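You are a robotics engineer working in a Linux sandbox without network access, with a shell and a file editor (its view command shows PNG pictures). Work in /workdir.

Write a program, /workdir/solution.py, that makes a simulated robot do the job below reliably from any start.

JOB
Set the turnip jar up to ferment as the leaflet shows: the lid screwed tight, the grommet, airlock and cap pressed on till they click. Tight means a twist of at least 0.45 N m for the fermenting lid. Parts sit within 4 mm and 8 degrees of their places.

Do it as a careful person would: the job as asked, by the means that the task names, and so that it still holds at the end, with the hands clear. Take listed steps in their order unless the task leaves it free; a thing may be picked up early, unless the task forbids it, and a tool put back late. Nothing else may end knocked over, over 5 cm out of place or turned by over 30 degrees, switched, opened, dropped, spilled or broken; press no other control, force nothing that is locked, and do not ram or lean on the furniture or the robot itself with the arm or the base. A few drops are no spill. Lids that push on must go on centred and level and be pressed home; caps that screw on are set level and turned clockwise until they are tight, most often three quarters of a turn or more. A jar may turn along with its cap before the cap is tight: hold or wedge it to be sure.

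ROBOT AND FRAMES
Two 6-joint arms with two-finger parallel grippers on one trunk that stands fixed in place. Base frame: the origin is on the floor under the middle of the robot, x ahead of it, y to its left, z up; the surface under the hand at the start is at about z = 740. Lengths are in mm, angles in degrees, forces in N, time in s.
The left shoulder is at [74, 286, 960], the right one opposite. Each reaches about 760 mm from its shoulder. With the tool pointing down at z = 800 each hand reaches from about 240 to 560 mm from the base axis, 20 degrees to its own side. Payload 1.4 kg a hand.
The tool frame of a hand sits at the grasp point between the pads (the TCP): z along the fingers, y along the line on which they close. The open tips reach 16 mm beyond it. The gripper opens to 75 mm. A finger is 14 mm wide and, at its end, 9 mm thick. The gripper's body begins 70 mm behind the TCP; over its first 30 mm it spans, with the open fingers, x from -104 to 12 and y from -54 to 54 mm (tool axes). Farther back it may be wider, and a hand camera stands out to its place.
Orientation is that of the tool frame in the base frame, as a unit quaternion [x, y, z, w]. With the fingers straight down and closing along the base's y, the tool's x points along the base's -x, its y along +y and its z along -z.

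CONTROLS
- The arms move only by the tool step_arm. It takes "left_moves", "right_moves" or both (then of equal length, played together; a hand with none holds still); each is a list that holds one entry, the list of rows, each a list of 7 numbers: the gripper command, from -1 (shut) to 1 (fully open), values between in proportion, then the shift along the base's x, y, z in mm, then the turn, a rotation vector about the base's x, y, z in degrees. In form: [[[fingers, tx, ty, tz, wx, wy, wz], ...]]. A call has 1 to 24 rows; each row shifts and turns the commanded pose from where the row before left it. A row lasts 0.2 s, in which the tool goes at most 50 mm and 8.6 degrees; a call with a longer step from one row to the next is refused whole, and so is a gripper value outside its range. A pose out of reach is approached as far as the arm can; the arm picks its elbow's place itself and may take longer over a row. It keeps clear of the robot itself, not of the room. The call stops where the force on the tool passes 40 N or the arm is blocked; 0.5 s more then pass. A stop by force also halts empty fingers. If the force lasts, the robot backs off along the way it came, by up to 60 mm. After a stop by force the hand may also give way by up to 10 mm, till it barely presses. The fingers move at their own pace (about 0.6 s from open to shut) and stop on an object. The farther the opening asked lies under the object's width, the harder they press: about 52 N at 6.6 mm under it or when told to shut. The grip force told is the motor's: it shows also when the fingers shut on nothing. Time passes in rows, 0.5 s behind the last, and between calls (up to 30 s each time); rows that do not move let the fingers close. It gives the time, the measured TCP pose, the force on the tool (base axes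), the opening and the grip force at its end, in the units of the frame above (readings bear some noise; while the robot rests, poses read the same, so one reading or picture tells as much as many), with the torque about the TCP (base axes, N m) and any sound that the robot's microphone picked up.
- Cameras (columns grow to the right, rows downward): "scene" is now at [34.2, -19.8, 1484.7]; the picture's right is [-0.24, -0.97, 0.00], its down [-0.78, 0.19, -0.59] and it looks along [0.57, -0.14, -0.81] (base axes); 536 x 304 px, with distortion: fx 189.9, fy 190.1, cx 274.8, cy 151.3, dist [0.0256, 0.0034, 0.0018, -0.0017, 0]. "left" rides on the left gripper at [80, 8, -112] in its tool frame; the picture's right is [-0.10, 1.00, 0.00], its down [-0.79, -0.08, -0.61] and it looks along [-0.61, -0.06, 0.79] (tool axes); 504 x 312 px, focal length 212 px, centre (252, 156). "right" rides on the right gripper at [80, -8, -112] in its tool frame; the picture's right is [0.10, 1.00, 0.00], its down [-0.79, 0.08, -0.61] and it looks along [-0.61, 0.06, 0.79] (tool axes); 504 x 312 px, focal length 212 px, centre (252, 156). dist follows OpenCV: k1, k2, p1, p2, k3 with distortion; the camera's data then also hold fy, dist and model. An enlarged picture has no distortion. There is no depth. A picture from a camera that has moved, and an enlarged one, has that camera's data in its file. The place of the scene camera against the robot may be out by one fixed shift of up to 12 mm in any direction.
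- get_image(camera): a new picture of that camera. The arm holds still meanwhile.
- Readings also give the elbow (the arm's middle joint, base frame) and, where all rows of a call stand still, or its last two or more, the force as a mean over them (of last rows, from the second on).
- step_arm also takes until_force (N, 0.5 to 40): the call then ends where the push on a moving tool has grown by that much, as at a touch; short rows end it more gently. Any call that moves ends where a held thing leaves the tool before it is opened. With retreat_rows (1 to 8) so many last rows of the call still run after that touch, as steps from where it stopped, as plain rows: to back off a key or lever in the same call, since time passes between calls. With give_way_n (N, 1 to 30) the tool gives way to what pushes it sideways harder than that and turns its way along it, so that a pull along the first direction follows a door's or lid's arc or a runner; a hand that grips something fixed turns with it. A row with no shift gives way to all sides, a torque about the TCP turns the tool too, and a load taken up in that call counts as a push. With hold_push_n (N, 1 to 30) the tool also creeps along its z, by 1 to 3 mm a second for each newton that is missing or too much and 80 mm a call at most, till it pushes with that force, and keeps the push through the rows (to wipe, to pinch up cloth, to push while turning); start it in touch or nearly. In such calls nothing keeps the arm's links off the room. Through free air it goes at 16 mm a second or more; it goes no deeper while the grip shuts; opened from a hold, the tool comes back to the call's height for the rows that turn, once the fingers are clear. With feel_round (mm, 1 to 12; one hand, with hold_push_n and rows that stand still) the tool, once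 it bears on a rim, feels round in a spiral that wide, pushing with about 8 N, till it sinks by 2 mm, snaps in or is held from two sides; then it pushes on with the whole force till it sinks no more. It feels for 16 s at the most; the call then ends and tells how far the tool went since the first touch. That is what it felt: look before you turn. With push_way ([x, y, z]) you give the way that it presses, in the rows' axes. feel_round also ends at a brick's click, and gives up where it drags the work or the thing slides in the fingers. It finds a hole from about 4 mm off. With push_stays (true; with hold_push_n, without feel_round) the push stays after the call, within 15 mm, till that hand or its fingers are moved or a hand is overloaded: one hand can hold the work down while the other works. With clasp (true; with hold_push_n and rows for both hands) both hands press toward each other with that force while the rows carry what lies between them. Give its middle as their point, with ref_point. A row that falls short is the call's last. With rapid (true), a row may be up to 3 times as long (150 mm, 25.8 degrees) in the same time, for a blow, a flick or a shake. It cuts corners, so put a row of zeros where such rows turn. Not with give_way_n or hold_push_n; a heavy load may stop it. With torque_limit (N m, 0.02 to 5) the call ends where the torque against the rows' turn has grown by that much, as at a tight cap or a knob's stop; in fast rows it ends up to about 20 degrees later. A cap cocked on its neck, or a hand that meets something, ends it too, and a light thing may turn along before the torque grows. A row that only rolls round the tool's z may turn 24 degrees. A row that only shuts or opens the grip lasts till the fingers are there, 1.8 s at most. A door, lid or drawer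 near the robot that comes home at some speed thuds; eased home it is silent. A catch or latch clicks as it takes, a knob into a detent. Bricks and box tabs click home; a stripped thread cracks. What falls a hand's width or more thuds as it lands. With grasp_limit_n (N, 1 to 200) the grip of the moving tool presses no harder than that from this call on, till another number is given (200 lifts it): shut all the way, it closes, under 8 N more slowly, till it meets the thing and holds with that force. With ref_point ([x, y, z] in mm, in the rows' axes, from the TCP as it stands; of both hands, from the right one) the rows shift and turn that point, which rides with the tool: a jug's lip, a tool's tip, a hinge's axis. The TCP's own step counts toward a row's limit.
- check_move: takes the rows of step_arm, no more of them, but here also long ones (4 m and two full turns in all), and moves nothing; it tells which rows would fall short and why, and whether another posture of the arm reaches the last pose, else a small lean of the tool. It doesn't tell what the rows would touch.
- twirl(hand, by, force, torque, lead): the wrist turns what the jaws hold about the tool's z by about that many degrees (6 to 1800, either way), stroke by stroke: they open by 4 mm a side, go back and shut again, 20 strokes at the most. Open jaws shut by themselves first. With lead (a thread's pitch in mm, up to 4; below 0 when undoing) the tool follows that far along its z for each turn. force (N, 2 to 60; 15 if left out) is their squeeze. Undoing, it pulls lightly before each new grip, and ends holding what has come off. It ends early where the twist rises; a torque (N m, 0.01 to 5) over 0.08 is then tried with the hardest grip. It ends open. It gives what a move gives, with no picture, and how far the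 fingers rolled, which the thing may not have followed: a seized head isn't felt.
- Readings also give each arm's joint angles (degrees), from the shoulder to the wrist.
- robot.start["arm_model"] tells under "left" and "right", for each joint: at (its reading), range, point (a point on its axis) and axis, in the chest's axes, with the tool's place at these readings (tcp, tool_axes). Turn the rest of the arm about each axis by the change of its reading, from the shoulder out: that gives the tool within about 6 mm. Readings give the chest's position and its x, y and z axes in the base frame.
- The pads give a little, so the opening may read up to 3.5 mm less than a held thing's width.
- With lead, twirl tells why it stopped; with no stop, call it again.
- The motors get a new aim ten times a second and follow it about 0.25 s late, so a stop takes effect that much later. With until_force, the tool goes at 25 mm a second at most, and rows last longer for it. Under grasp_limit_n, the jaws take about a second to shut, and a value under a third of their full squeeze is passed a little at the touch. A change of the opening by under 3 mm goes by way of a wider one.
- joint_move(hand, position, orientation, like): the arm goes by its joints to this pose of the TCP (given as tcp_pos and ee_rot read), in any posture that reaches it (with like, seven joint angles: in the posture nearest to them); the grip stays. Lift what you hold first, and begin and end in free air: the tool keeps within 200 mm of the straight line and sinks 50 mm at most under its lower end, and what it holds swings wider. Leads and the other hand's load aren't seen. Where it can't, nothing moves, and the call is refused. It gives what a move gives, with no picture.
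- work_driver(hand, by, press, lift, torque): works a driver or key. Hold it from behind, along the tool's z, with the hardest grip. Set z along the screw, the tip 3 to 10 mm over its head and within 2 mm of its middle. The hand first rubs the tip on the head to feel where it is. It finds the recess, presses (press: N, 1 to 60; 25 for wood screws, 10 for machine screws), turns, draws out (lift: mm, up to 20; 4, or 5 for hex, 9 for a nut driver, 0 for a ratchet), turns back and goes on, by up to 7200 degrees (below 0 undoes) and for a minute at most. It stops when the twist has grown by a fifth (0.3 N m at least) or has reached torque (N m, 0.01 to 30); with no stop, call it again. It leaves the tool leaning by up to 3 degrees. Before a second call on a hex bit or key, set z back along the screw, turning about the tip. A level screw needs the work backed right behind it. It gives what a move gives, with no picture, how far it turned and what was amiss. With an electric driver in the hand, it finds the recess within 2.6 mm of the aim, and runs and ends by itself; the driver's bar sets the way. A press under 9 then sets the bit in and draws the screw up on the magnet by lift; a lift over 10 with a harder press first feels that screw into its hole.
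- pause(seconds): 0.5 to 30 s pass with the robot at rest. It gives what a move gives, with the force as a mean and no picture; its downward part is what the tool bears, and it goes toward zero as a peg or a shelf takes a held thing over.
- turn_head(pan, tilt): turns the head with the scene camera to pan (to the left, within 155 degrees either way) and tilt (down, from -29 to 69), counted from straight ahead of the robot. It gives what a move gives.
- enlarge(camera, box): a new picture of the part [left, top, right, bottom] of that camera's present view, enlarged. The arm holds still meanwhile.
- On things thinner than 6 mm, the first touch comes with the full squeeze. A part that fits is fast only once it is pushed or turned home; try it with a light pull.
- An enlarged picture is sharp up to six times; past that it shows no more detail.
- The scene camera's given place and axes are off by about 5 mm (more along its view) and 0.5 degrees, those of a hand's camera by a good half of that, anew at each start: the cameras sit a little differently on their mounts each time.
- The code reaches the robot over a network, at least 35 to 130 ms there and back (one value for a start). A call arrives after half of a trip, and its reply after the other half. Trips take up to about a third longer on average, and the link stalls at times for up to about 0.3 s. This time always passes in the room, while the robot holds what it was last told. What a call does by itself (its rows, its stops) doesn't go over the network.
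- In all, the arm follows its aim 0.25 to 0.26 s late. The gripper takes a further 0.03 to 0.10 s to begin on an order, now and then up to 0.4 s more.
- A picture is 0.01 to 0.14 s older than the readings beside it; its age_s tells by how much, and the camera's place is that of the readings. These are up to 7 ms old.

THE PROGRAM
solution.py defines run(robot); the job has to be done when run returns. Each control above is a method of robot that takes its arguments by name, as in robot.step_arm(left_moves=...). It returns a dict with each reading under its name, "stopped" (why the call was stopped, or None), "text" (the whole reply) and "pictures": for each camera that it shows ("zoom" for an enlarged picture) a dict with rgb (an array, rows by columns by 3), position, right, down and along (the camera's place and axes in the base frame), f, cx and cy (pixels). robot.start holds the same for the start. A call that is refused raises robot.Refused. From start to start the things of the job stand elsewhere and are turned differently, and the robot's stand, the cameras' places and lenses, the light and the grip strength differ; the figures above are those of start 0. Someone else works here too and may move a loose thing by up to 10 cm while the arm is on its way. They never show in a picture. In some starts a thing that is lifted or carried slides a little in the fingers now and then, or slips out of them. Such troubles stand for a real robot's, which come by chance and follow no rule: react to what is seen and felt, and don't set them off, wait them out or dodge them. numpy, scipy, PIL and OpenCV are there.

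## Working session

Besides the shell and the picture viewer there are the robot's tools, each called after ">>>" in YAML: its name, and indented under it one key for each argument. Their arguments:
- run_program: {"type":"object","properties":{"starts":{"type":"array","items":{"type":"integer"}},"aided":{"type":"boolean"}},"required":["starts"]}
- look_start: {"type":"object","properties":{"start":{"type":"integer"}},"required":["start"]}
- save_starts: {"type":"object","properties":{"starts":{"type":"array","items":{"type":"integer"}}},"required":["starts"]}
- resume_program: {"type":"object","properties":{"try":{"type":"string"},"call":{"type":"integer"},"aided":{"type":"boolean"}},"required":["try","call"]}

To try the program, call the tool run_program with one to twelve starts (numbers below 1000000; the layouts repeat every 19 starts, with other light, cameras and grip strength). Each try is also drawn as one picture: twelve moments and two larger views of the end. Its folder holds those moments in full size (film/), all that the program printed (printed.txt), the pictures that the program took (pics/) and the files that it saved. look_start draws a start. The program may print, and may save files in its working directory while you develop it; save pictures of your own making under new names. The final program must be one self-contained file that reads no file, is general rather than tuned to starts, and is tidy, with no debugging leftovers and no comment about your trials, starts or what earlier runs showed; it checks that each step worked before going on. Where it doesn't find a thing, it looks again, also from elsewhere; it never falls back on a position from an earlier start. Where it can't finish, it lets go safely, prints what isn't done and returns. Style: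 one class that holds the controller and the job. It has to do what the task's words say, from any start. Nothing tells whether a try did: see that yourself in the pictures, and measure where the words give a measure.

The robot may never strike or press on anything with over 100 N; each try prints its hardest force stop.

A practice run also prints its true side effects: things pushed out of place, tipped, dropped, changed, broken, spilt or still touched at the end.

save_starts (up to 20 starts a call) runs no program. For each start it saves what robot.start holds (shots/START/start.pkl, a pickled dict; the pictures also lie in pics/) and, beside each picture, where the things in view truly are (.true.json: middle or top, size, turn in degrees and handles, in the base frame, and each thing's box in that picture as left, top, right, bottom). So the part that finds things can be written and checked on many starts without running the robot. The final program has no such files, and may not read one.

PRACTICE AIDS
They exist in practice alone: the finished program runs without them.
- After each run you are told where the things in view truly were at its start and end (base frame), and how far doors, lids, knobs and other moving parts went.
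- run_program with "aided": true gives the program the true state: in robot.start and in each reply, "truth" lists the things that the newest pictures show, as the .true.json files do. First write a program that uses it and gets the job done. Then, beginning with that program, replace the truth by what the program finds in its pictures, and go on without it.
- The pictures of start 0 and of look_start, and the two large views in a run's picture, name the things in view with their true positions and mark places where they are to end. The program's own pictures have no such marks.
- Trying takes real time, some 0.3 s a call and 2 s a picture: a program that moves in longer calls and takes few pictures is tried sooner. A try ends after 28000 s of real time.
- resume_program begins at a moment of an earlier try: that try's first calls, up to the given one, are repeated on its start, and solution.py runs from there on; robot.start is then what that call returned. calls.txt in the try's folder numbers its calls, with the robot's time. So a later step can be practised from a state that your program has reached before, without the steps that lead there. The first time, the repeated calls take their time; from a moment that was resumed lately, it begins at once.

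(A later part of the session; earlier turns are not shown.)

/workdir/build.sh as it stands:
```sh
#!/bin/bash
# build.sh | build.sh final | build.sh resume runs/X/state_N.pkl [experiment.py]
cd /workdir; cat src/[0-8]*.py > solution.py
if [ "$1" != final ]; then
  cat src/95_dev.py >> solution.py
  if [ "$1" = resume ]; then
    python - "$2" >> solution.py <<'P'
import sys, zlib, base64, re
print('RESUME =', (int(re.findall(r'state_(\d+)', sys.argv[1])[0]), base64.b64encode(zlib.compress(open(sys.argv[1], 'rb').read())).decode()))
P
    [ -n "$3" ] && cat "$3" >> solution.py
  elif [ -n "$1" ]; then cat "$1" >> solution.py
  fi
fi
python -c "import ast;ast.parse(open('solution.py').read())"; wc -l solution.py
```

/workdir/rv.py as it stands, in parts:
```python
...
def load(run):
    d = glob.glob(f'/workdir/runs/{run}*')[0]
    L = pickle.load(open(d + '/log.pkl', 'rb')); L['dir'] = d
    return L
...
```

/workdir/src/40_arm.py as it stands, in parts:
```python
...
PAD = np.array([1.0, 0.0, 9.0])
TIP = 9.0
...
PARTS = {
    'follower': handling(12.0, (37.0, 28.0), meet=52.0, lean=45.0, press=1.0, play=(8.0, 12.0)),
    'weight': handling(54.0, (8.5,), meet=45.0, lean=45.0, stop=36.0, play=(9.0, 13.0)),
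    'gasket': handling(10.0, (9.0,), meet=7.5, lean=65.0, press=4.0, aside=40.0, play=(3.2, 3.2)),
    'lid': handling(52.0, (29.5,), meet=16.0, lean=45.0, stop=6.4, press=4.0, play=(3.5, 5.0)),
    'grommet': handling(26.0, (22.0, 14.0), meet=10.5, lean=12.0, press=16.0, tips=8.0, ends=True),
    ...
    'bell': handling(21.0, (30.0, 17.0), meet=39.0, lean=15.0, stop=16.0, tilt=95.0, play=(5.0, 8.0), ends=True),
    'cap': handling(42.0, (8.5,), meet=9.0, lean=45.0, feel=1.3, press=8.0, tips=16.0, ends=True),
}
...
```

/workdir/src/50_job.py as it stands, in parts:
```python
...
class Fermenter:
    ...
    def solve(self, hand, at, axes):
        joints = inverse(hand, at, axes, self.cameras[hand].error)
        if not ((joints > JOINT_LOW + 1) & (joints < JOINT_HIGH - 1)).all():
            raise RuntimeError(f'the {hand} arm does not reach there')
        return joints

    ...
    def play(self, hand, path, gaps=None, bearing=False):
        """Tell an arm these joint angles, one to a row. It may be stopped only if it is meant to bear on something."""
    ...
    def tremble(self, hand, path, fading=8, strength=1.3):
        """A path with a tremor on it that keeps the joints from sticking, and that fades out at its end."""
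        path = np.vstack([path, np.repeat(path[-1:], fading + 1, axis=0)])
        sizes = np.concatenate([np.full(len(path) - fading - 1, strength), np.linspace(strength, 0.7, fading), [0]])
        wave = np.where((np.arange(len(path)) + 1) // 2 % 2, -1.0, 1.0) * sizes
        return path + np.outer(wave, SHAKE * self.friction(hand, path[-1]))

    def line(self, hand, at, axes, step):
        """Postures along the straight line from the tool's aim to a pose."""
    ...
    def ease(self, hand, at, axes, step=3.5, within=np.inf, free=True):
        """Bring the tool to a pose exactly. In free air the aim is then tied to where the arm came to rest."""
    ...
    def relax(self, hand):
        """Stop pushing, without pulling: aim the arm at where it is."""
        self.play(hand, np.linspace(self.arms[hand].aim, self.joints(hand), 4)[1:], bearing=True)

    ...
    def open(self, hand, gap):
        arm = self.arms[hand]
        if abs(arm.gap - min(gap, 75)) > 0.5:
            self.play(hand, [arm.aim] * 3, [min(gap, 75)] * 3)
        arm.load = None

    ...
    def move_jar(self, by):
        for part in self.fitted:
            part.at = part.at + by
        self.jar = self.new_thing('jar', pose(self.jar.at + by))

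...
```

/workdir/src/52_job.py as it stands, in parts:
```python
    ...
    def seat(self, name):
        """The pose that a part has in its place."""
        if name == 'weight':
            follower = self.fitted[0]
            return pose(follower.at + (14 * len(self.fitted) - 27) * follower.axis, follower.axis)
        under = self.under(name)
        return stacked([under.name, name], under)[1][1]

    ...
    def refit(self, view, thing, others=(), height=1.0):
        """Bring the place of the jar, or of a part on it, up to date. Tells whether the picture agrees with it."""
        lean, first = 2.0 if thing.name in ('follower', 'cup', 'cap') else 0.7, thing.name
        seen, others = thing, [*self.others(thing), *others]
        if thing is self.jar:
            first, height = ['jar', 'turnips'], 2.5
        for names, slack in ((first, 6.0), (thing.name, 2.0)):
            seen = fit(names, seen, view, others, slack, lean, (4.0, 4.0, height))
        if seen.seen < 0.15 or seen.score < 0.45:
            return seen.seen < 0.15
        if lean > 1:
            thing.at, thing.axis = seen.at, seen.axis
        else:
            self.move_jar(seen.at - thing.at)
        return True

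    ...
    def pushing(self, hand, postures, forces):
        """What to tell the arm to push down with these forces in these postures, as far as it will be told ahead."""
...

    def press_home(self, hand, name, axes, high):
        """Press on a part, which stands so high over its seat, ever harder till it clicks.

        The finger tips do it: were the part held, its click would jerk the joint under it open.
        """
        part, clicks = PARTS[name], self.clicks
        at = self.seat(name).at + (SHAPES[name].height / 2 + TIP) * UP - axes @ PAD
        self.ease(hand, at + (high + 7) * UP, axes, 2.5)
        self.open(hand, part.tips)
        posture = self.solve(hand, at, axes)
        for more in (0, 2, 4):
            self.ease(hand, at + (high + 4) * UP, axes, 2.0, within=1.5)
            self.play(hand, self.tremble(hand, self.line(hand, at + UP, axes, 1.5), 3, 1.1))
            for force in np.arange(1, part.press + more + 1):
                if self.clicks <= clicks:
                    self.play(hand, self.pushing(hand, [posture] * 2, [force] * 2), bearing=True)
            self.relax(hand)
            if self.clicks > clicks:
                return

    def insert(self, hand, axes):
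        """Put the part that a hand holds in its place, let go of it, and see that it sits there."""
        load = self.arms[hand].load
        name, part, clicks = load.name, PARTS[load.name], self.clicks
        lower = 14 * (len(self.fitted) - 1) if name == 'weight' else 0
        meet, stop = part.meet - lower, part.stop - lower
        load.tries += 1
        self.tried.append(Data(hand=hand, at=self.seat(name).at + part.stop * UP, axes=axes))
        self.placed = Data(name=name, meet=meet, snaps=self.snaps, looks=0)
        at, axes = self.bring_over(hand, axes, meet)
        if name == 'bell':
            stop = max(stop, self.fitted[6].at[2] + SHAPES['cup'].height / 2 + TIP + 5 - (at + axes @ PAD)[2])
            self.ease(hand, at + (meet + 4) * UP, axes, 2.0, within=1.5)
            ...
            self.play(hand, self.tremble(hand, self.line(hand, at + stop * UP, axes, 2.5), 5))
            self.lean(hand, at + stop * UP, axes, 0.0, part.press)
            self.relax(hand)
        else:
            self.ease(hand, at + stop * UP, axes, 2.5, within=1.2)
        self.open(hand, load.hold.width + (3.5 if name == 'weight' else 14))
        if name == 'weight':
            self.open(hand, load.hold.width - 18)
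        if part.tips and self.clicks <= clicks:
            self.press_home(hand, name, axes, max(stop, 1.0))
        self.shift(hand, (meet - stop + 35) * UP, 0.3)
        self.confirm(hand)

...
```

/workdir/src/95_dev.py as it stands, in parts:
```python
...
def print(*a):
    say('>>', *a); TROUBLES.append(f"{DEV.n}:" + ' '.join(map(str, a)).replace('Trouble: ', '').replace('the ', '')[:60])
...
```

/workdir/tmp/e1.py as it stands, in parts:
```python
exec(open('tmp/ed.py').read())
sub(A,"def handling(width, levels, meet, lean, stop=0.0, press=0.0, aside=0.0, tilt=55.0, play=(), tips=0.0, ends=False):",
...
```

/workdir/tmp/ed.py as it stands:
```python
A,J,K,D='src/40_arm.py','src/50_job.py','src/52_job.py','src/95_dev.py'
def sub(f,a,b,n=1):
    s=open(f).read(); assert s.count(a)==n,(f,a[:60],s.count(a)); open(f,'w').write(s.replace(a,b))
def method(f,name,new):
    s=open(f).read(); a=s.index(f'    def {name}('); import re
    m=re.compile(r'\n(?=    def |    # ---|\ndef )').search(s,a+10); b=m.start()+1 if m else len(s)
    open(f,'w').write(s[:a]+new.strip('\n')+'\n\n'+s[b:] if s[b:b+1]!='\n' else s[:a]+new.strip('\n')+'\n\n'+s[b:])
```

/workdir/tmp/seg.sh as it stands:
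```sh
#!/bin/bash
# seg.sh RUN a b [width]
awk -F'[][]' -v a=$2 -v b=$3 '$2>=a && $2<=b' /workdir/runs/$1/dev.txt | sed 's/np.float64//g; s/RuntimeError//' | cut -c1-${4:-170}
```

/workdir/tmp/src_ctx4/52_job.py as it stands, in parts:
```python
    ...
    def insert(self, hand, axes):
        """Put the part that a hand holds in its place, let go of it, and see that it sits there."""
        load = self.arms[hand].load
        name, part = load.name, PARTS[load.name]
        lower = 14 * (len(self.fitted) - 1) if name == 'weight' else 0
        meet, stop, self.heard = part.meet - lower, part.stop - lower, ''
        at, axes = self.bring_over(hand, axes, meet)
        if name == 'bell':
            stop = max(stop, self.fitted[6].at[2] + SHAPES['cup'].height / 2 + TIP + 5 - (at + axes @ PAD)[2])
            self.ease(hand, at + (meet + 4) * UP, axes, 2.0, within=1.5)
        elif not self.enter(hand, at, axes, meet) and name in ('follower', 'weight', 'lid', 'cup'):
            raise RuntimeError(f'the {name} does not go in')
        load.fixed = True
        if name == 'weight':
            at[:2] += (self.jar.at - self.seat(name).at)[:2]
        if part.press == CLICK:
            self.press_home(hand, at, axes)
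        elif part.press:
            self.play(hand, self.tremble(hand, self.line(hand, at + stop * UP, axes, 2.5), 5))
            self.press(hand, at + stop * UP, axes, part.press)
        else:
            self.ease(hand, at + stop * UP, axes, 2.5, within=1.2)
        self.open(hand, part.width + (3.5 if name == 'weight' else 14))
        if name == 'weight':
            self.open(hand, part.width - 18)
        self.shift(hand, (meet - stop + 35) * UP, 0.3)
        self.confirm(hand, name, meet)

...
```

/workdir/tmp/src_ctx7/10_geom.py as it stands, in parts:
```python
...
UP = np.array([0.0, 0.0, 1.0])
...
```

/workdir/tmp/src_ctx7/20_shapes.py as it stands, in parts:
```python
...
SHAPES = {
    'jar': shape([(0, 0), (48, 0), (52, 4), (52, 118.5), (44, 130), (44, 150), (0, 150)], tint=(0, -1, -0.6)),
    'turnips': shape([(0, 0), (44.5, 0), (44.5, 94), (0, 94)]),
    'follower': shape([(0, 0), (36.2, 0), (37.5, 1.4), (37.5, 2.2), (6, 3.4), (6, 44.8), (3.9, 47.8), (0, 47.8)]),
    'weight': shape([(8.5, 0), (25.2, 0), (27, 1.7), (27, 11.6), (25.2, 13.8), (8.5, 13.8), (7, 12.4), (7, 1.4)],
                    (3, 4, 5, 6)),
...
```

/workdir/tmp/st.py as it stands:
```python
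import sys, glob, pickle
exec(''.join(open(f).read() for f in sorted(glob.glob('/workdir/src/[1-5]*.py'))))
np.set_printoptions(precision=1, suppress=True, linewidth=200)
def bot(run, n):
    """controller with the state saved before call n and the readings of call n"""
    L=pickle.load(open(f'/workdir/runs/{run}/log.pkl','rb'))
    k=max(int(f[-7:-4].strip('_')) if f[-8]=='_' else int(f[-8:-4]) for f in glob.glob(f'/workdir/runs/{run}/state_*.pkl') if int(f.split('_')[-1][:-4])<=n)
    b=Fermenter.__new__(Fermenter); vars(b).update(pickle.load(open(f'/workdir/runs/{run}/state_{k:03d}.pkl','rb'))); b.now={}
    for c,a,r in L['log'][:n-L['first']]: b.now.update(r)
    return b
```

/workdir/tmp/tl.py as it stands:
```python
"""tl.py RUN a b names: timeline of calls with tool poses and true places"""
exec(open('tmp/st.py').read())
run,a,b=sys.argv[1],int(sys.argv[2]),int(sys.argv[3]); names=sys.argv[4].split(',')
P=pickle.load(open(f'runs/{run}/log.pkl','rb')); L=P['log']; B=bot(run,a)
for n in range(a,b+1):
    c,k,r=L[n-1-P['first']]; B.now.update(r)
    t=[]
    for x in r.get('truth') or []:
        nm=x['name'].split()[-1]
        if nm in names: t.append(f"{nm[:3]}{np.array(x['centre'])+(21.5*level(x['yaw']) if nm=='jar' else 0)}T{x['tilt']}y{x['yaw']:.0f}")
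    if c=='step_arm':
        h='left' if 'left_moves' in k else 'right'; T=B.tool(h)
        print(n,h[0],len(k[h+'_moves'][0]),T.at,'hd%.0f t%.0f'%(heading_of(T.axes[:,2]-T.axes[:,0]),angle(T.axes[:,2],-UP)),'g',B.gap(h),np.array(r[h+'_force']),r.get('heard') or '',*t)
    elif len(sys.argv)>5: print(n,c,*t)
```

```bash
cd /workdir; cat > tmp/e2.py <<'E'
exec(open('tmp/ed.py').read())
method(K,'press_home','''
    def press_home(self, hand, name, axes, high):
        """Press on a part, which stands so high over its seat, ever harder and then ever lighter, till it clicks.

        The finger tips do it: were the part held, its click would jerk the joint under it open.
        """
        part, snaps = PARTS[name], self.snaps
        at = self.seat(name).at + (SHAPES[name].height / 2 + TIP) * UP - axes @ PAD
        self.ease(hand, at + (high + 7) * UP, axes, 2.5)
        self.open(hand, part.tips)
        posture = self.solve(hand, at, axes)
        for more in (0, 1, 2, 4):
            self.ease(hand, at + (high + 4) * UP, axes, 2.0, within=1.5)
            paths = [self.tremble(hand, self.line(hand, at + UP, axes, 1.5), 3, 1.1)]
            paths += [self.pushing(hand, [posture] * 2, [force] * 2) for force in np.arange(part.press + more) + 1]
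            paths += [self.tremble(hand, self.pushing(hand, [posture] * 6, [force] * 6), 3)
                      for force in (2.5, 1.5, 0.7, 0.0, -0.5)]
            for path in paths:
                if self.snaps == snaps:
                    self.play(hand, path, bearing=True)
            self.relax(hand)
            if self.snaps > snaps:
                return
''')
sub(A,"feel=1.3, press=8.0","feel=1.3, press=5.0")
sub(K,"self.move_jar(seen.at - thing.at)\n        return True","self.move_jar((seen.at - thing.at) * min(3 * seen.seen, 1))\n        return True")
sub(K,"        name, part, clicks = load.name, PARTS[load.name], self.clicks\n","        name, part = load.name, PARTS[load.name]\n")
sub(K,"if part.tips and self.clicks <= clicks:","if part.tips and self.snaps == self.placed.snaps:")
E
python tmp/e2.py; ./build.sh
```

```text
2379 solution.py
```

>>> run_program:
  starts: [26,29,30,31,32,34,35,37]
  aided: true

```text
start 26: the program ran to its end; ended at 1116 s after 548 calls; force stops 1, the hardest at 40 N; side effects: none; picture: runs/043_start26/film.png
truly, at the start (base frame, mm): turnip jar middle [485.0, 58.0, 815.0], turned -17.0 degrees; pickle follower middle [471.0, 408.0, 769.0], turned -40.0 degrees; stoneware weight middle [282.0, 62.0, 747.0], turned -169.0 degrees; stoneware weight middle [277.0, 317.0, 752.0], turned -115.0 degrees; jar gasket middle [481.0, 210.0, 761.0], turned -90.0 degrees; airlock bell middle [458.0, -120.0, 765.0], turned -76.0 degrees; fermenting lid middle [541.0, -305.0, 764.0], turned -122.0 degrees; lid grommet middle [420.0, -209.0, 758.0], turned -81.0 degrees; airlock cup middle [349.0, -175.0, 782.0], turned -163.0 degrees; airlock cap middle [427.0, -367.0, 747.0], turned 173.0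 degrees; grey fermenting board middle [429.0, -195.0, 754.0], turned -86.0 degrees; white fermenting board middle [426.0, 265.0, 748.0], turned -90.0 degrees
truly, at the end (base frame, mm): turnip jar middle [479.0, 66.0, 815.0], turned -36.0 degrees; pickle follower middle [495.0, 54.0, 862.0], turned -115.0 degrees; stoneware weight middle [495.0, 53.0, 849.0], turned -157.0 degrees; jar gasket middle [496.0, 53.0, 888.0], turned -116.0 degrees; airlock bell middle [496.0, 54.0, 951.0], turned -65.0 degrees; fermenting lid middle [496.0, 53.0, 895.0], turned 81.0 degrees; airlock cup middle [496.0, 53.0, 940.0], turned -149.0 degrees; airlock cap middle [496.0, 53.0, 973.0], turned 178.0 degrees; white fermenting board middle [426.0, 265.0, 748.0], turned -90.0 degrees; grey fermenting board middle [429.0, -195.0, 754.0], turned -86.0 degrees
356:grommet is not where it was seen | 423:cup does not go in | 501:right arm stopped: stopped in row 6 (right hand): force on t | 548:The jar is set up.

start 29: the program ran to its end; ended at 1056 s after 509 calls; force stops 0; side effects: none; picture: runs/043_start29/film.png
truly, at the start (base frame, mm): turnip jar middle [450.0, -82.0, 815.0], turned -178.0 degrees; pickle follower middle [319.0, 73.0, 769.0], turned -117.0 degrees; stoneware weight middle [510.0, 287.0, 755.0], turned -28.0 degrees; stoneware weight middle [316.0, 264.0, 747.0], turned 86.0 degrees; jar gasket middle [531.0, 110.0, 761.0], turned -90.0 degrees; airlock bell middle [427.0, -196.0, 765.0], turned -160.0 degrees; fermenting lid middle [548.0, -436.0, 765.0], turned -24.0 degrees; lid grommet middle [306.0, -36.0, 750.0], turned 48.0 degrees; airlock cup middle [397.0, -407.0, 782.0], turned -101.0 degrees; airlock cap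 middle [330.0, -229.0, 752.0], turned -15.0 degrees; grey fermenting board middle [476.0, -305.0, 754.0], turned -90.0 degrees; white fermenting board middle [476.0, 165.0, 748.0], turned -90.0 degrees
truly, at the end (base frame, mm): turnip jar middle [433.0, -96.0, 815.0], turned 71.0 degrees; pickle follower middle [438.0, -75.0, 862.0], turned 131.0 degrees; stoneware weight middle [437.0, -76.0, 863.0], turned 100.0 degrees; stoneware weight middle [437.0, -75.0, 849.0], turned -34.0 degrees; jar gasket middle [440.0, -75.0, 888.0], turned 128.0 degrees; airlock bell middle [439.0, -76.0, 951.0], turned 151.0 degrees; fermenting lid middle [440.0, -76.0, 895.0], turned 109.0 degrees; lid grommet middle [440.0, -76.0, 914.0], turned 19.0 degrees; airlock cup middle [440.0, -76.0, 940.0], turned -8.0 degrees; airlock cap middle [440.0, -75.0, 973.0], turned -24.0 degrees; grey fermenting board middle [476.0, -305.0, 754.0], turned -90.0 degrees; white fermenting board middle [476.0, 165.0, 748.0], turned -90.0 degrees
413:cup does not go in | 509:The jar is set up.

start 30: the program ran to its end; ended at 992 s after 491 calls; force stops 0; side effects: none; picture: runs/043_start30/film.png
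truly, at the start (base frame, mm): turnip jar middle [476.0, 86.0, 815.0], turned 170.0 degrees; pickle follower middle [272.0, 385.0, 769.0], turned 165.0 degrees; stoneware weight middle [261.0, 240.0, 747.0], turned 174.0 degrees; stoneware weight middle [298.0, 100.0, 747.0], turned 119.0 degrees; jar gasket middle [481.0, 260.0, 761.0], turned -90.0 degrees; airlock bell middle [376.0, -305.0, 757.0], turned 89.0 degrees; fermenting lid middle [483.0, -71.0, 766.0], turned -158.0 degrees; lid grommet middle [371.0, -17.0, 750.0], turned -150.0 degrees; airlock cup middle [299.0, -262.0, 782.0], turned 112.0 degrees; airlock cap middle [528.0, -274.0, 755.0], turned -73.0 degrees; grey fermenting board middle [426.0, -155.0, 754.0], turned -90.0 degrees; white fermenting board middle [426.0, 315.0, 748.0], turned -90.0 degrees; fermenting leaflet middle [671.0, -21.0, 873.0], turned -90.0 degrees
truly, at the end (base frame, mm): turnip jar middle [447.0, 68.0, 815.0], turned 62.0 degrees; pickle follower middle [456.0, 89.0, 862.0], turned -61.0 degrees; jar gasket middle [457.0, 87.0, 888.0], turned 140.0 degrees; airlock bell middle [455.0, 88.0, 951.0], turned 139.0 degrees; fermenting lid middle [457.0, 87.0, 895.0], turned -81.0 degrees; lid grommet middle [457.0, 87.0, 914.0], turned -141.0 degrees; airlock cup middle [457.0, 87.0, 940.0], turned 100.0 degrees; airlock cap middle [457.0, 87.0, 973.0], turned -34.0 degrees; white fermenting board middle [426.0, 315.0, 748.0], turned -90.0 degrees; grey fermenting board middle [426.0, -155.0, 754.0], turned -90.0 degrees
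491:The jar is set up.

start 31: the program ran to its end; ended at 1074 s after 513 calls; force stops 0; side effects: none; picture: runs/043_start31/film.png
truly, at the start (base frame, mm): turnip jar middle [486.0, -21.0, 815.0], turned -118.0 degrees; pickle follower middle [384.0, 167.0, 770.0], turned 90.0 degrees; stoneware weight middle [385.0, 293.0, 753.0], turned -60.0 degrees; stoneware weight middle [600.0, 256.0, 755.0], turned 62.0 degrees; jar gasket middle [581.0, 160.0, 761.0], turned -90.0 degrees; airlock bell middle [507.0, -361.0, 765.0], turned 153.0 degrees; fermenting lid middle [583.0, -212.0, 766.0], turned 92.0 degrees; lid grommet middle [376.0, -147.0, 750.0], turned 168.0 degrees; airlock cup middle [472.0, -190.0, 782.0], turned -109.0 degrees; airlock cap middle [387.0, -420.0, 747.0], turned -165.0 degrees; grey fermenting board middle [530.0, -264.0, 754.0], turned -88.0 degrees; white fermenting board middle [526.0, 215.0, 748.0], turned -90.0 degrees
truly, at the end (base frame, mm): turnip jar middle [491.0, -28.0, 815.0], turned -131.0 degrees; pickle follower middle [478.0, -44.0, 862.0], turned 57.0 degrees; stoneware weight middle [477.0, -44.0, 863.0], turned -81.0 degrees; stoneware weight middle [477.0, -45.0, 849.0], turned -11.0 degrees; jar gasket middle [477.0, -44.0, 888.0], turned -128.0 degrees; airlock bell middle [476.0, -43.0, 951.0], turned -167.0 degrees; fermenting lid middle [477.0, -44.0, 895.0], turned -96.0 degrees; lid grommet middle [477.0, -44.0, 914.0], turned -152.0 degrees; airlock cup middle [477.0, -44.0, 940.0], turned -102.0 degrees; airlock cap middle [477.0, -44.0, 973.0], turned -144.0 degrees; grey fermenting board middle [530.0, -264.0, 754.0], turned -88.0 degrees
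361:grommet does not go in | 513:The jar is set up.

start 32: the program ran to its end; ended at 1528 s after 733 calls; force stops 0; side effects: none; picture: runs/043_start32/film.png
truly, at the start (base frame, mm): turnip jar middle [486.0, 30.0, 815.0], turned -90.0 degrees; pickle follower middle [359.0, 215.0, 772.0], turned -171.0 degrees; stoneware weight middle [351.0, 417.0, 747.0], turned -72.0 degrees; stoneware weight middle [506.0, 366.0, 755.0], turned 39.0 degrees; jar gasket middle [520.0, 238.0, 761.0], turned -81.0 degrees; airlock bell middle [376.0, -191.0, 765.0], turned -5.0 degrees; fermenting lid middle [360.0, 64.0, 758.0], turned -83.0 degrees; lid grommet middle [313.0, -129.0, 750.0], turned -15.0 degrees; airlock cup middle [562.0, -337.0, 774.0], turned 134.0 degrees; white fermenting board middle [458.0, 284.0, 748.0], turned -81.0 degrees; grey fermenting board middle [476.0, -205.0, 754.0], turned -90.0 degrees
truly, at the end (base frame, mm): turnip jar middle [487.0, -4.0, 815.0], turned 92.0 degrees; pickle follower middle [485.0, 16.0, 862.0], turned -7.0 degrees; stoneware weight middle [484.0, 16.0, 863.0], turned -8.0 degrees; stoneware weight middle [485.0, 16.0, 849.0], turned -178.0 degrees; jar gasket middle [486.0, 17.0, 888.0], turned 109.0 degrees; airlock bell middle [486.0, 17.0, 951.0], turned 23.0 degrees; fermenting lid middle [486.0, 17.0, 895.0], turned -77.0 degrees; lid grommet middle [486.0, 17.0, 914.0], turned 11.0 degrees; airlock cup middle [486.0, 17.0, 940.0], turned 170.0 degrees; airlock cap middle [486.0, 17.0, 973.0], turned 49.0 degrees; white fermenting board middle [458.0, 296.0, 748.0], turned -79.0 degrees; grey fermenting board middle [476.0, -205.0, 754.0], turned -90.0 degrees
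| 171:left arm stopped: stopped in row 4 (left hand): held thing l | 185:gasket has slipped out | 374:fingers shut to 0.3 mm, not on 12 | 391:fingers shut to 0.0 mm, not on 12 | 408:fingers shut to 0.1 mm, not on 12 | 425:fingers shut to 0.1 mm, not on 12 | 442:fingers shut to 0.0 mm, not on 12 | 459:fingers shut to 0.0 mm, not on 12 | 477:fingers shut to 0.0 mm, not on 12 | 733:The jar is set up.

start 34: the program ran to its end; ended at 1093 s after 499 calls; force stops 0; side effects: none; picture: runs/043_start34/film.png
truly, at the start (base frame, mm): turnip jar middle [431.0, -123.0, 815.0], turned -99.0 degrees; pickle follower middle [330.0, 227.0, 772.0], turned -9.0 degrees; stoneware weight middle [311.0, -57.0, 747.0], turned 28.0 degrees; stoneware weight middle [441.0, 232.0, 755.0], turned 95.0 degrees; jar gasket middle [481.0, 60.0, 761.0], turned -90.0 degrees; airlock bell middle [564.0, -120.0, 757.0], turned -25.0 degrees; fermenting lid middle [499.0, -289.0, 766.0], turned 107.0 degrees; lid grommet middle [279.0, -389.0, 751.0], turned -72.0 degrees; airlock cup middle [350.0, -512.0, 774.0], turned -28.0 degrees; airlock cap middle [505.0, -451.0, 755.0], turned 170.0 degrees; grey fermenting board middle [426.0, -355.0, 754.0], turned -90.0 degrees; white fermenting board middle [426.0, 115.0, 748.0], turned -90.0 degrees
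truly, at the end (base frame, mm): turnip jar middle [433.0, -125.0, 815.0], turned -101.0 degrees; pickle follower middle [428.0, -145.0, 862.0], turned -16.0 degrees; stoneware weight middle [427.0, -145.0, 849.0], turned -6.0 degrees; stoneware weight middle [428.0, -145.0, 863.0], turned 83.0 degrees; jar gasket middle [429.0, -145.0, 888.0], turned -108.0 degrees; airlock bell middle [428.0, -144.0, 951.0], turned -40.0 degrees; fermenting lid middle [429.0, -145.0, 895.0], turned -60.0 degrees; lid grommet middle [429.0, -145.0, 914.0], turned 76.0 degrees; airlock cup middle [429.0, -145.0, 940.0], turned 32.0 degrees; airlock cap middle [429.0, -145.0, 973.0], turned -152.0 degrees; grey fermenting board middle [426.0, -355.0, 754.0], turned -90.0 degrees; white fermenting board middle [426.0, 115.0, 748.0], turned -90.0 degrees
499:The jar is set up.

start 35: the program ran to its end; ended at 1088 s after 522 calls; force stops 0; side effects: none; picture: runs/043_start35/film.png
truly, at the start (base frame, mm): turnip jar middle [481.0, -19.0, 815.0], turned 27.0 degrees; pickle follower middle [329.0, 65.0, 768.0], turned 176.0 degrees; stoneware weight middle [304.0, 277.0, 747.0], turned 86.0 degrees; stoneware weight middle [487.0, 343.0, 753.0], turned 142.0 degrees; jar gasket middle [531.0, 160.0, 761.0], turned -90.0 degrees; airlock bell middle [311.0, -148.0, 757.0], turned -77.0 degrees; fermenting lid middle [544.0, -203.0, 766.0], turned 86.0 degrees; lid grommet middle [470.0, -282.0, 758.0], turned 13.0 degrees; airlock cup middle [333.0, -372.0, 774.0], turned 22.0 degrees; airlock cap middle [578.0, -390.0, 752.0], turned 12.0 degrees; white fermenting board middle [476.0, 215.0, 748.0], turned -90.0 degrees; grey fermenting board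 middle [485.0, -249.0, 754.0], turned -94.0 degrees
truly, at the end (base frame, mm): turnip jar middle [474.0, -2.0, 815.0], turned -21.0 degrees; pickle follower middle [495.0, -11.0, 862.0], turned 114.0 degrees; stoneware weight middle [495.0, -11.0, 849.0], turned 49.0 degrees; stoneware weight middle [495.0, -11.0, 863.0], turned -5.0 degrees; jar gasket middle [494.0, -10.0, 888.0], turned -171.0 degrees; airlock bell middle [493.0, -10.0, 951.0], turned -98.0 degrees; fermenting lid middle [493.0, -10.0, 895.0], turned -128.0 degrees; lid grommet middle [493.0, -10.0, 914.0], turned 42.0 degrees; airlock cup middle [493.0, -10.0, 940.0], turned 131.0 degrees; airlock cap middle [494.0, -10.0, 973.0], turned 113.0 degrees; white fermenting board middle [476.0, 215.0, 748.0], turned -90.0 degrees; grey fermenting board middle [485.0, -249.0, 754.0], turned -94.0 degrees
408:cup does not go in | 522:The jar is set up.

start 37: the program ran to its end; ended at 1197 s after 538 calls; force stops 0; side effects: none; picture: runs/043_start37/film.png
truly, at the start (base frame, mm): turnip jar middle [431.0, -28.0, 815.0], turned -180.0 degrees; pickle follower middle [300.0, 153.0, 772.0], turned -79.0 degrees; stoneware weight middle [296.0, 310.0, 755.0], turned 30.0 degrees; stoneware weight middle [497.0, 291.0, 755.0], turned 82.0 degrees; jar gasket middle [468.0, 145.0, 761.0], turned -89.0 degrees; airlock bell middle [562.0, -13.0, 757.0], turned -115.0 degrees; fermenting lid middle [406.0, -415.0, 762.0], turned -103.0 degrees; lid grommet middle [566.0, -349.0, 752.0], turned 126.0 degrees; airlock cup middle [269.0, 20.0, 774.0], turned 116.0 degrees; airlock cap middle [263.0, -253.0, 747.0], turned -38.0 degrees; grey fermenting board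 middle [426.0, -255.0, 754.0], turned -90.0 degrees; white fermenting board middle [412.0, 199.0, 748.0], turned -89.0 degrees
truly, at the end (base frame, mm): turnip jar middle [402.0, -51.0, 815.0], turned 67.0 degrees; pickle follower middle [410.0, -32.0, 862.0], turned 147.0 degrees; stoneware weight middle [410.0, -33.0, 849.0], turned -62.0 degrees; jar gasket middle [411.0, -32.0, 888.0], turned 142.0 degrees; airlock bell middle [410.0, -34.0, 952.0], turned -107.0 degrees; fermenting lid middle [411.0, -32.0, 895.0], turned 19.0 degrees; airlock cup middle [411.0, -32.0, 941.0], turned 75.0 degrees; airlock cap middle [411.0, -32.0, 975.0], turned -52.0 degrees; grey fermenting board middle [431.0, -256.0, 754.0], turned -90.0 degrees; white fermenting board middle [412.0, 199.0, 748.0], turned -89.0 degrees
538:Not done: a joint of airlock, which has sprung open
```

```bash
cd /workdir; grep -n "HEARD" runs/043_start37/dev.txt; tmp/seg.sh 043_start37 372 540 150
```

```text
130:[401] HEARD snap [2.0, 1.3, 6.9]
145:[439] HEARD snap [-0.4, -1.7, 2.3]
182:[522] HEARD pop [-2.0, -1.3, 1.4]
186:[530] HEARD snap [0.2, -0.9, 0.5]
[373] inspect grommet sc0.92/1.00 [ 438.2 -284.7  758.4] T60.0 err[-0.8 -3.7 -1.6] T59 y80
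[376] grasp grommet gap 25.1 [0.2 0.8 0.2] [-1.6, -0.4, 0.7]
[378] load sc0.94/0.83 n1 gap 25.1 [ 9.6  0.7 17.6] phi45 [ 436.8 -283.3  798.4] T60.1 err[-0.2 -5.3 -1.6] T59 y91
[378] onward right L11 a0 r0 tilt45 cost1.5 to hd40 
[380] sight lid sc0.84/1.00 [410.9 -35.7 893.3] T0.5 err[-0.1 -3.7 -1.7] T0 y19
[383] load sc0.91/0.82 n1 gap 24.8 [ 9.8  0.6 17.6] phi45 [410.2 -34.9 934. ] T0.4 err[ 2.2 -2.9 -1. ] T1 y-168
[384] refit lid sc0.80/0.88 [412.4 -35.4 893.8] T0.9 err[ 1.4 -3.4 -1.2] T0 y19 
[386] enter True [0.6 0.  4.2] 10.5
[401] HEARD snap [2.0, 1.3, 6.9]
[402] press_home grommet high4.2 clicks 1 [('gro', 914.0, 0)]
[404] refit lid sc0.93/0.35 [412.8 -35.8 893.8] T0.8 err[ 1.8 -3.8 -1.2] T0 y19 
[404] confirm grommet sc0.91/0.76 off [ 1.   0.5 -1. ] [413.8 -35.3 911.4] T0.8 err[ 2.8 -3.3 -2.6] T0 y-165
[404] --- step 6 cup 885s cpu125
[410] inspect cup sc0.81/1.00 [267.2  19.  773.6] T0.0 err[-1.8 -1.  -0.4] T0 y116
[410] pick cup hd80 right L6 a0 r0 tilt30 cost-1.4 to hd40 
[414] inspect cup sc0.77/1.00 [268.3  18.9 773.9] T0.0 err[-0.7 -1.1 -0.1] T0 y116
[417] grasp cup gap 34.9 [-0.7 -1.7 -2. ] [-0.7, -0.3, -0.3]
[419] load sc0.87/0.59 n1 gap 34.8 [ 0.2  0.6 13.4] phi28 [270.2  23.  821. ] T2.6 err[-0.8 -1.   0. ] T2 y116
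[419] onward right L6 a0 r0 tilt30 cost0.8 to hd40 
[421] sight lid sc0.85/0.84 [412.5 -36.8 893.6] T1.3 err[ 1.5 -4.8 -1.4] T0 y19
[424] load sc0.81/0.60 n1 gap 34.8 [ 0.1  0.5 13.2] phi30 [411.9 -37.7 965.8] T2.5 err[ 2.9 -5.7 -1.2] T2 y77
[425] refit lid sc0.83/0.82 [412.4 -37.3 893.8] T1.0 err[ 1.4 -5.3 -1.2] T0 y19 
[427] enter True [ 0.4 -0.2  8.9] 19.0
[439] HEARD snap [-0.4, -1.7, 2.3]
[440] press_home cup high8.9 clicks 2 [('gro', 914.0, 0), ('cup', 940.0, 0)]
[442] refit lid sc0.73/0.41 [411.2 -35.8 893.8] T1.0 err[ 0.2 -3.8 -1.2] T0 y19 
[442] confirm cup sc0.78/0.99 off [ 1.1 -0.2 -1.5] [412.2 -36.  937.3] T0.8 err[ 1.2 -4.  -2.7] T0 y76
[442] --- step 7 bell 962s cpu130
[447] vantage left [536.9  31.6 880. ]
[448] hollow 0.16 end [-0.  0.  1.] at 44
[448] inspect bell sc0.96/1.00 [560.9 -16.6 756.7] T0.0 err[-1.1 -3.6 -0.3] T0 y-115
[450] inspect bell sc0.96/1.00 [560.3 -16.5 757. ] T0.0 err[-1.7 -3.5 -0. ] T0 y-115
[450] pick bell hd-50 left L13 a0 r0 tilt35 cost-1.4 to hd-40 
[454] inspect bell sc0.95/1.00 [559.3 -15.6 756.8] T0.0 err[-2.7 -2.6 -0.2] T0 y-115
[457] grasp bell gap 19.9 [0.1 0.8 2.1] [-1.4, 1.6, 0.2]
[459] load sc0.98/0.71 n1 gap 19.9 [ 9.6 -0.3 21. ] phi34 [559.5 -15.8 797.4] T1.1 err[-1.5 -2.8  0.4] T0 y-116
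[459] onward left L13 a0 r0 tilt35 cost0.5 to hd-40 
[461] sight lid sc0.87/0.91 [410.3 -35.2 896.9] T0.9 err[-0.7 -3.2  1.9] T0 y19
[464] load sc0.99/0.71 n1 gap 19.9 [ 9.8 -0.2 20.8] phi34 [408.6 -34.4 999.7] T0.7 err[ 1.6 -2.4  1.7] T2 y-106
[465] refit cup sc0.79/0.87 [411.2 -34.8 940.7] T1.4 err[ 0.2 -2.8  0.7] T0 y76 
[471] refit cup sc0.80/0.81 [412.6 -34.2 940.2] T1.2 err[ 1.6 -2.2  0.2] T0 y76 
[471] confirm bell sc0.80/1.00 off [-0.1 -2.6 -0.3] [412.5 -36.5 951.4] T1.1 err[ 2.5 -2.5  0.4] T0 y-106
[471] --- step 8 cap 1025s cpu135
[477] inspect cap sc0.74/1.00 [ 260.7 -258.   746.3] T178.6 err[-2.3 -5.  -0.7] T0 y-38
[477] pick cap hd70 right L2 a0 r0 tilt-135 cost28.5 to hd-128 STOPOVER [ 448.5 -288.   769. ] [0. 1. 0.]
[481] inspect cap sc0.66/1.00 [ 260.9 -261.2  747.6] T179.1 err[-2.1 -8.2  0.6] T0 y-38
[485] grasp cap gap 40.8 [-1.3  1.8  3.2] [-1.7, -0.9, 6.4]
[487] load sc0.71/0.78 n1 gap 40.8 [2.9 0.5 9.1] phi-134 [ 268.  -265.7  789.6] T176.7 err[-2.  -7.7  0.6] T3 y-37
[487] onward right L2 a0 r0 tilt-130 cost18.0 to hd-90 STOPOVER [ 448.5 -288.   769. ] [0. 1. 0.]
[490] load sc0.61/0.80 n6 gap 40.8 [ 1.9  1.6 12. ] phi-132 [ 449.2 -288.6  793.1] T88.0 err[ 0.2 -7.6  0.1] T89 y-180
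[494] --- step 8 cap 1092s cpu148
[501] inspect cap sc0.72/1.00 [ 440.9 -291.1  768. ] T90.4 err[-4.1 -7.1 -1. ] T90 y-180
[501] pick cap hd-90 right L2 a0 r0 tilt55 cost1.2 to hd40 
[506] inspect cap sc0.91/1.00 [ 444.6 -291.1  768.9] T90.6 err[-0.4 -7.1 -0.1] T90 y-180
[511] grasp cap gap 40.6 [-1.6  0.3 -0.2] [-0.8, -0.3, -0.1]
[513] load sc0.97/0.74 n1 gap 40.6 [ 2.5  1.1 10.1] phi55 [ 446.6 -291.7  812.5] T90.6 err[-0.4 -7.7 -0.5] T90 y-180
[513] onward right L2 a0 r0 tilt55 cost1.1 to hd40 
[516] sight lid sc0.84/0.79 [411.7 -34.4 894.4] T0.9 err[ 0.7 -2.4 -0.6] T0 y19
[519] load sc0.91/0.73 n1 gap 40.6 [ 2.5  0.5 10.6] phi55 [414.4 -34.7 984.9] T1.6 err[ 3.4 -5.7  0.9] T2 y-52
[520] refit cup sc0.52/0.88 [414.7 -36.6 938.3] T0.7 err[ 3.7 -4.6 -1.7] T0 y76 
[522] HEARD pop [-2.0, -1.3, 1.4]
[523]   lean 1.3 2.5 [-3.  -1.3 -5.1] [-1.4, -1.3, -1.1] [411.8 -38.3 976. ] T1.3 err[ 2.8 -4.3 -0. ] T1 y-52
[524]   lean 1.3 4.5 [-0.7  0.4 -0.4] [-0.5, -0.2, 1.3] [414.3 -36.5 974.6] T0.9 err[ 2.3 -4.5 -0.4] T0 y-52
[524] enter True [-0.7  0.4  4.1] 9.0
[530] HEARD snap [0.2, -0.9, 0.5]
[531] press_home cap high4.1 clicks 2 [('gro', 915.0, 0), ('cup', 941.0, 0), ('cap', 975.0, 0)]
[533] refit cup sc1.00/0.10 [413.4 -36.3 938.2] T0.5 err[ 2.4 -4.3 -2.8] T0 y75 
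[533] confirm cap sc0.92/1.00 off [-0.9  0.5  4.1] [414.1 -36.4 974.7] T0.6 err[ 3.1 -4.4 -0.3] T0 y-52
[538] >> Not done: a joint of the airlock, which has sprung open
[538] END cpu153
```

```bash
cd /workdir; python tmp/tl.py 043_start37 517 531 cap,cup,grommet,jar | cut -c1-220;  python tmp/tl.py 036_start46 609 616 cap,cup,grommet,jar | cut -c1-220; python - <<'E'
import pickle,numpy as np
np.set_printoptions(precision=1,suppress=True,linewidth=200)
L=pickle.load(open('/workdir/runs/043_start37/log.pkl','rb'))['log']
for n in (521,522):
    c,k,r=L[n-1]; print(np.cumsum(np.array(k['right_moves'][0])[:,1:],0).T); print(r['text'][:1200])
E
```

```text
517 r 12 [ 408.2  -37.1 1001.8] hd40 t54 g 40.6 [ 0.4  0.8 -0.7]  jar[410.4 -32.2 815. ]T0y67 gro[411. -32. 914.]T0y-165 cup[411. -32. 940.]T0y76 cap[409. -26. 993.]T2y-52
518 r 13 [409.2 -39.5 992.9] hd40 t54 g 40.6 [-0.2 -1.4 -1.3]  jar[410.4 -32.2 815. ]T0y67 gro[411. -32. 914.]T0y-165 cup[411. -32. 940.]T0y76 cap[411. -29. 984.]T2y-52
521 r 13 [410.1 -42.7 992.8] hd40 t55 g 40.6 [ 0.1  0.6 -1.3]  jar[410.4 -32.2 815. ]T0y67 gro[411. -32. 914.]T0y-165 cup[411. -32. 940.]T0y76 cap[411. -32. 984.]T0y-52
522 r 14 [412.3 -39.5 990.1] hd40 t57 g 40.6 [-2.  -1.3  1.4] pop jar[410.4 -31.2 815. ]T0y67 gro[411. -32. 914.]T3y-165 cup[412. -31. 941.]T3y76 cap[414. -29. 982.]T2y-52
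523 r 22 [406.8 -43.4 984. ] hd40 t54 g 40.6 [-1.4 -1.3 -1.1]  jar[410.4 -31.2 815. ]T0y67 gro[410. -32. 915.]T2y-164 cup[410. -33. 942.]T2y77 cap[409. -34. 976.]T1y-52
524 r 22 [409.1 -41.6 982.6] hd40 t55 g 40.6 [-0.5 -0.2  1.3]  jar[410.4 -31.2 815. ]T0y67 gro[411. -32. 915.]T0y-166 cup[411. -32. 941.]T0y75 cap[412. -32. 975.]T0y-52
525 r 3 [409.1 -41.2 983. ] hd40 t55 g 40.6 [-0.8  0.2 -0.6]  jar[410.4 -31.2 815. ]T0y67 gro[411. -32. 915.]T0y-166 cup[411. -32. 941.]T0y75 cap[412. -32. 975.]T0y-52
526 r 3 [409.1 -41.2 983.1] hd40 t55 g 56.1 [ 0.4 -0.3 -0.7]  jar[410.4 -31.2 815. ]T0y67 gro[411. -32. 915.]T0y-166 cup[411. -32. 941.]T0y75 cap[411. -32. 975.]T0y-52
527 r 18 [ 410.9  -40.  1005.9] hd40 t56 g 56.1 [-0.8  0.2 -1.5]  jar[410.4 -31.2 815. ]T0y67 gro[411. -32. 915.]T0y-166 cup[411. -32. 941.]T0y75 cap[411. -32. 975.]T0y-52
528 r 3 [ 410.8  -39.8 1006. ] hd40 t56 g 15.8 [-2.2 -1.2 -1.4]  jar[410.4 -31.2 815. ]T0y67 gro[411. -32. 915.]T0y-166 cup[411. -32. 941.]T0y75 cap[411. -32. 975.]T0y-52
529 r 12 [ 410.   -42.5 1001.1] hd40 t55 g 15.8 [0.  0.4 0.2]  jar[410.4 -31.2 815. ]T0y67 gro[411. -32. 915.]T0y-166 cup[411. -32. 941.]T0y75 cap[411. -32. 975.]T0y-52
530 r 10 [410.6 -40.2 996.3] hd40 t56 g 15.8 [ 0.2 -0.9  0.5] snap jar[410.4 -31.2 815. ]T0y67 gro[411. -32. 915.]T0y-166 cup[411. -32. 941.]T0y75 cap[411. -32. 975.]T0y-52
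531 r 3 [410.5 -40.1 996.5] hd40 t56 g 15.8 [1.6 1.3 1. ]  jar[410.4 -31.2 815. ]T0y67 gro[411. -32. 915.]T0y-166 cup[411. -32. 941.]T0y75 cap[411. -32. 975.]T0y-52
609 r 14 [609.3  -2.2 994.8] hd30 t53 g 41.1 [-5.7 -3.  -3.1]  jar[609.7   0.5 815. ]T0y-39 gro[610.   1. 914.]T0y-9 cup[610.   1. 940.]T0y91 cap[611.   4. 986.]T2y64
612 r 14 [611.4  -2.5 994.3] hd30 t50 g 41.1 [3.1 1.5 0.8]  jar[609.7   0.5 815. ]T0y-39 gro[610.   1. 914.]T0y-9 cup[610.   1. 940.]T0y91 cap[613.   3. 985.]T0y63
613 r 14 [610.   -4.2 988.8] hd30 t51 g 41.1 [5.  2.6 3.6]  jar[609.7   0.5 815. ]T0y-39 gro[610.   1. 914.]T0y-9 cup[610.   1. 940.]T0y91 cap[611.   1. 980.]T0y64
614 r 22 [607.9  -4.6 981.6] hd30 t49 g 41.1 [-2.2 -1.5  0.2] pop jar[609.7   0.5 815. ]T0y-39 gro[610.   1. 913.]T0y-9 cup[609.   1. 940.]T0y91 cap[609.   1. 974.]T2y64
615 r 3 [608.3  -4.9 983. ] hd30 t49 g 41.1 [5.5 3.7 2.2]  jar[609.7   0.5 815. ]T0y-39 gro[610.   1. 913.]T0y-9 cup[609.   1. 940.]T0y91 cap[609.   1. 974.]T2y64
616 r 3 [608.1  -4.4 982.5] hd30 t49 g 56.0 [-0.3  0.6  0.5]  jar[609.7   0.5 815. ]T0y-39 gro[610.   1. 913.]T0y-9 cup[610.   1. 940.]T0y91 cap[609.   1. 973.]T0y64
[[ 1.1 -0.8 -0.7  1.8  1.8 -0.5 -0.4  1.6  1.5 -0.1 -0.   1.3  0.7]
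 [ 3.1 -4.9 -5.5  1.3  1.3 -5.9 -5.6  0.6  0.4 -4.9 -4.6 -0.4 -2.4]
 [-6.3  5.   4.6 -7.5 -7.5  3.8  3.5 -6.3 -6.   2.3  1.9 -4.8 -1.6]
 [-0.4  1.9  2.4  1.2  1.2  2.9  2.8  1.4  1.5  2.7  2.6  1.6  2.1]
 [ 1.5 -1.4 -1.3  1.6  1.6 -1.2 -1.1  1.4  1.3 -0.8 -0.7  1.   0.2]
 [-0.9  0.8  0.9 -0.9 -0.9  0.8  0.7 -0.7 -0.6  0.6  0.5 -0.5 -0. ]]
time_s: 1154.4
left_tcp_pos: [290.1, 373.7, 1104.6]
left_ee_rot: [-0.099, 0.948, 0.032, 0.301]
left_force: [-1.2, -0.6, -0.1]
left_moment: [0.0, 0.0, 0.02]
left_finger_gap: 75.1
left_grip_force: 0.1
left_joint angles: [-19.7, -22.5, 0.0, 97.2, 70.3, 85.6, -6.4]
left_elbow: [-17.4, 272.0, 1201.7]
right_tcp_pos: [411.9, -37.7, 990.7]
right_ee_rot: [-0.307, 0.837, 0.155, 0.426]
right_force: [0.1, 0.6, -1.3]
right_moment: [-0.03, 0.01, -0.02]
right_finger_gap: 40.6
right_grip_force: 57.4
right_joint angles: [35.6, 1.0, 0.0, 115.6, 9.5, 86.4, -2.8]
right_elbow: [79.5, -287.0, 1222.3]
right joints allow a turn about the tool's z of: [120.0, -110.0]
chest position: [0.1, -0.0, 960.0]
chest axes: [[1.0, 0.0, 0.0], [0.0, 1.0, 0.0], [0.0, 0.0, 1.0]]
head pan, tilt: [0.1, 60.1]
[[  1.1  -1.3  -1.3   1.    1.   -1.3  -1.3   0.9   0.9  -1.4  -1.4   0.7   0.4  -0.1]
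 [  3.8  -3.6  -3.5   4.    4.1  -3.3  -3.2   4.3   4.3  -3.   -3.    3.6   2.7   0.7]
 [ -7.4   3.    1.5 -11.7 -13.2  -2.8  -4.2 -17.6 -19.   -8.5  -8.5 -19.1 -17.7 -14.4]
 [ -0.9   0.8   0.8  -0.9  -0.9   0.8   0.8  -0.9  -0.9   0.8   0.8  -0.7  -0.5  -0.1]
 [  1.4  -1.5  -1.5   1.4   1.4  -1.6  -1.6   1.4   1.3  -1.6  -1.6   1.    0.7  -0.1]
 [ -0.8   0.9   0.9  -0.8  -0.8   1.    1.   -0.7  -0.7   1.1   1.1  -0.5  -0.3   0.2]]
time_s: 1157.8
left_tcp_pos: [290.1, 373.7, 1104.6]
left_ee_rot: [-0.099, 0.948, 0.032, 0.301]
left_force: [-0.2, 0.1, -0.3]
left_moment: [0.02, -0.01, -0.02]
left_finger_gap: 75.1
left_grip_force: 0.0
left_joint angles: [-19.7, -22.4, 0.0, 97.2, 70.3, 85.6, -6.4]
left_elbow: [-17.4, 272.0, 1201.7]
right_tcp_pos: [414.3, -34.4, 987.8]
right_ee_rot: [-0.306, 0.829, 0.161, 0.44]
right_force: [-2.0, -1.3, 1.4]
right_moment: [-0.05, 0.03, -0.01]
right_finger_gap: 40.6
right_grip_force: 57.5
right_joint angles: [35.7, 1.1, 0.0, 117.6, 5.5, 86.2, -2.8]
right_elbow: [80.9, -284.9, 1221.7]
right joints allow a turn about the tool's z of: [120.0, -110.0]
chest position: [0.1, -0.0, 960.0]
chest axes: [[1.0, 0.0, 0.0], [0.0, 1.0, 0.0], [0.0, 0.0, 1.0]]
head pan, tilt: [0.1, 60.1]
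heard: pop
```

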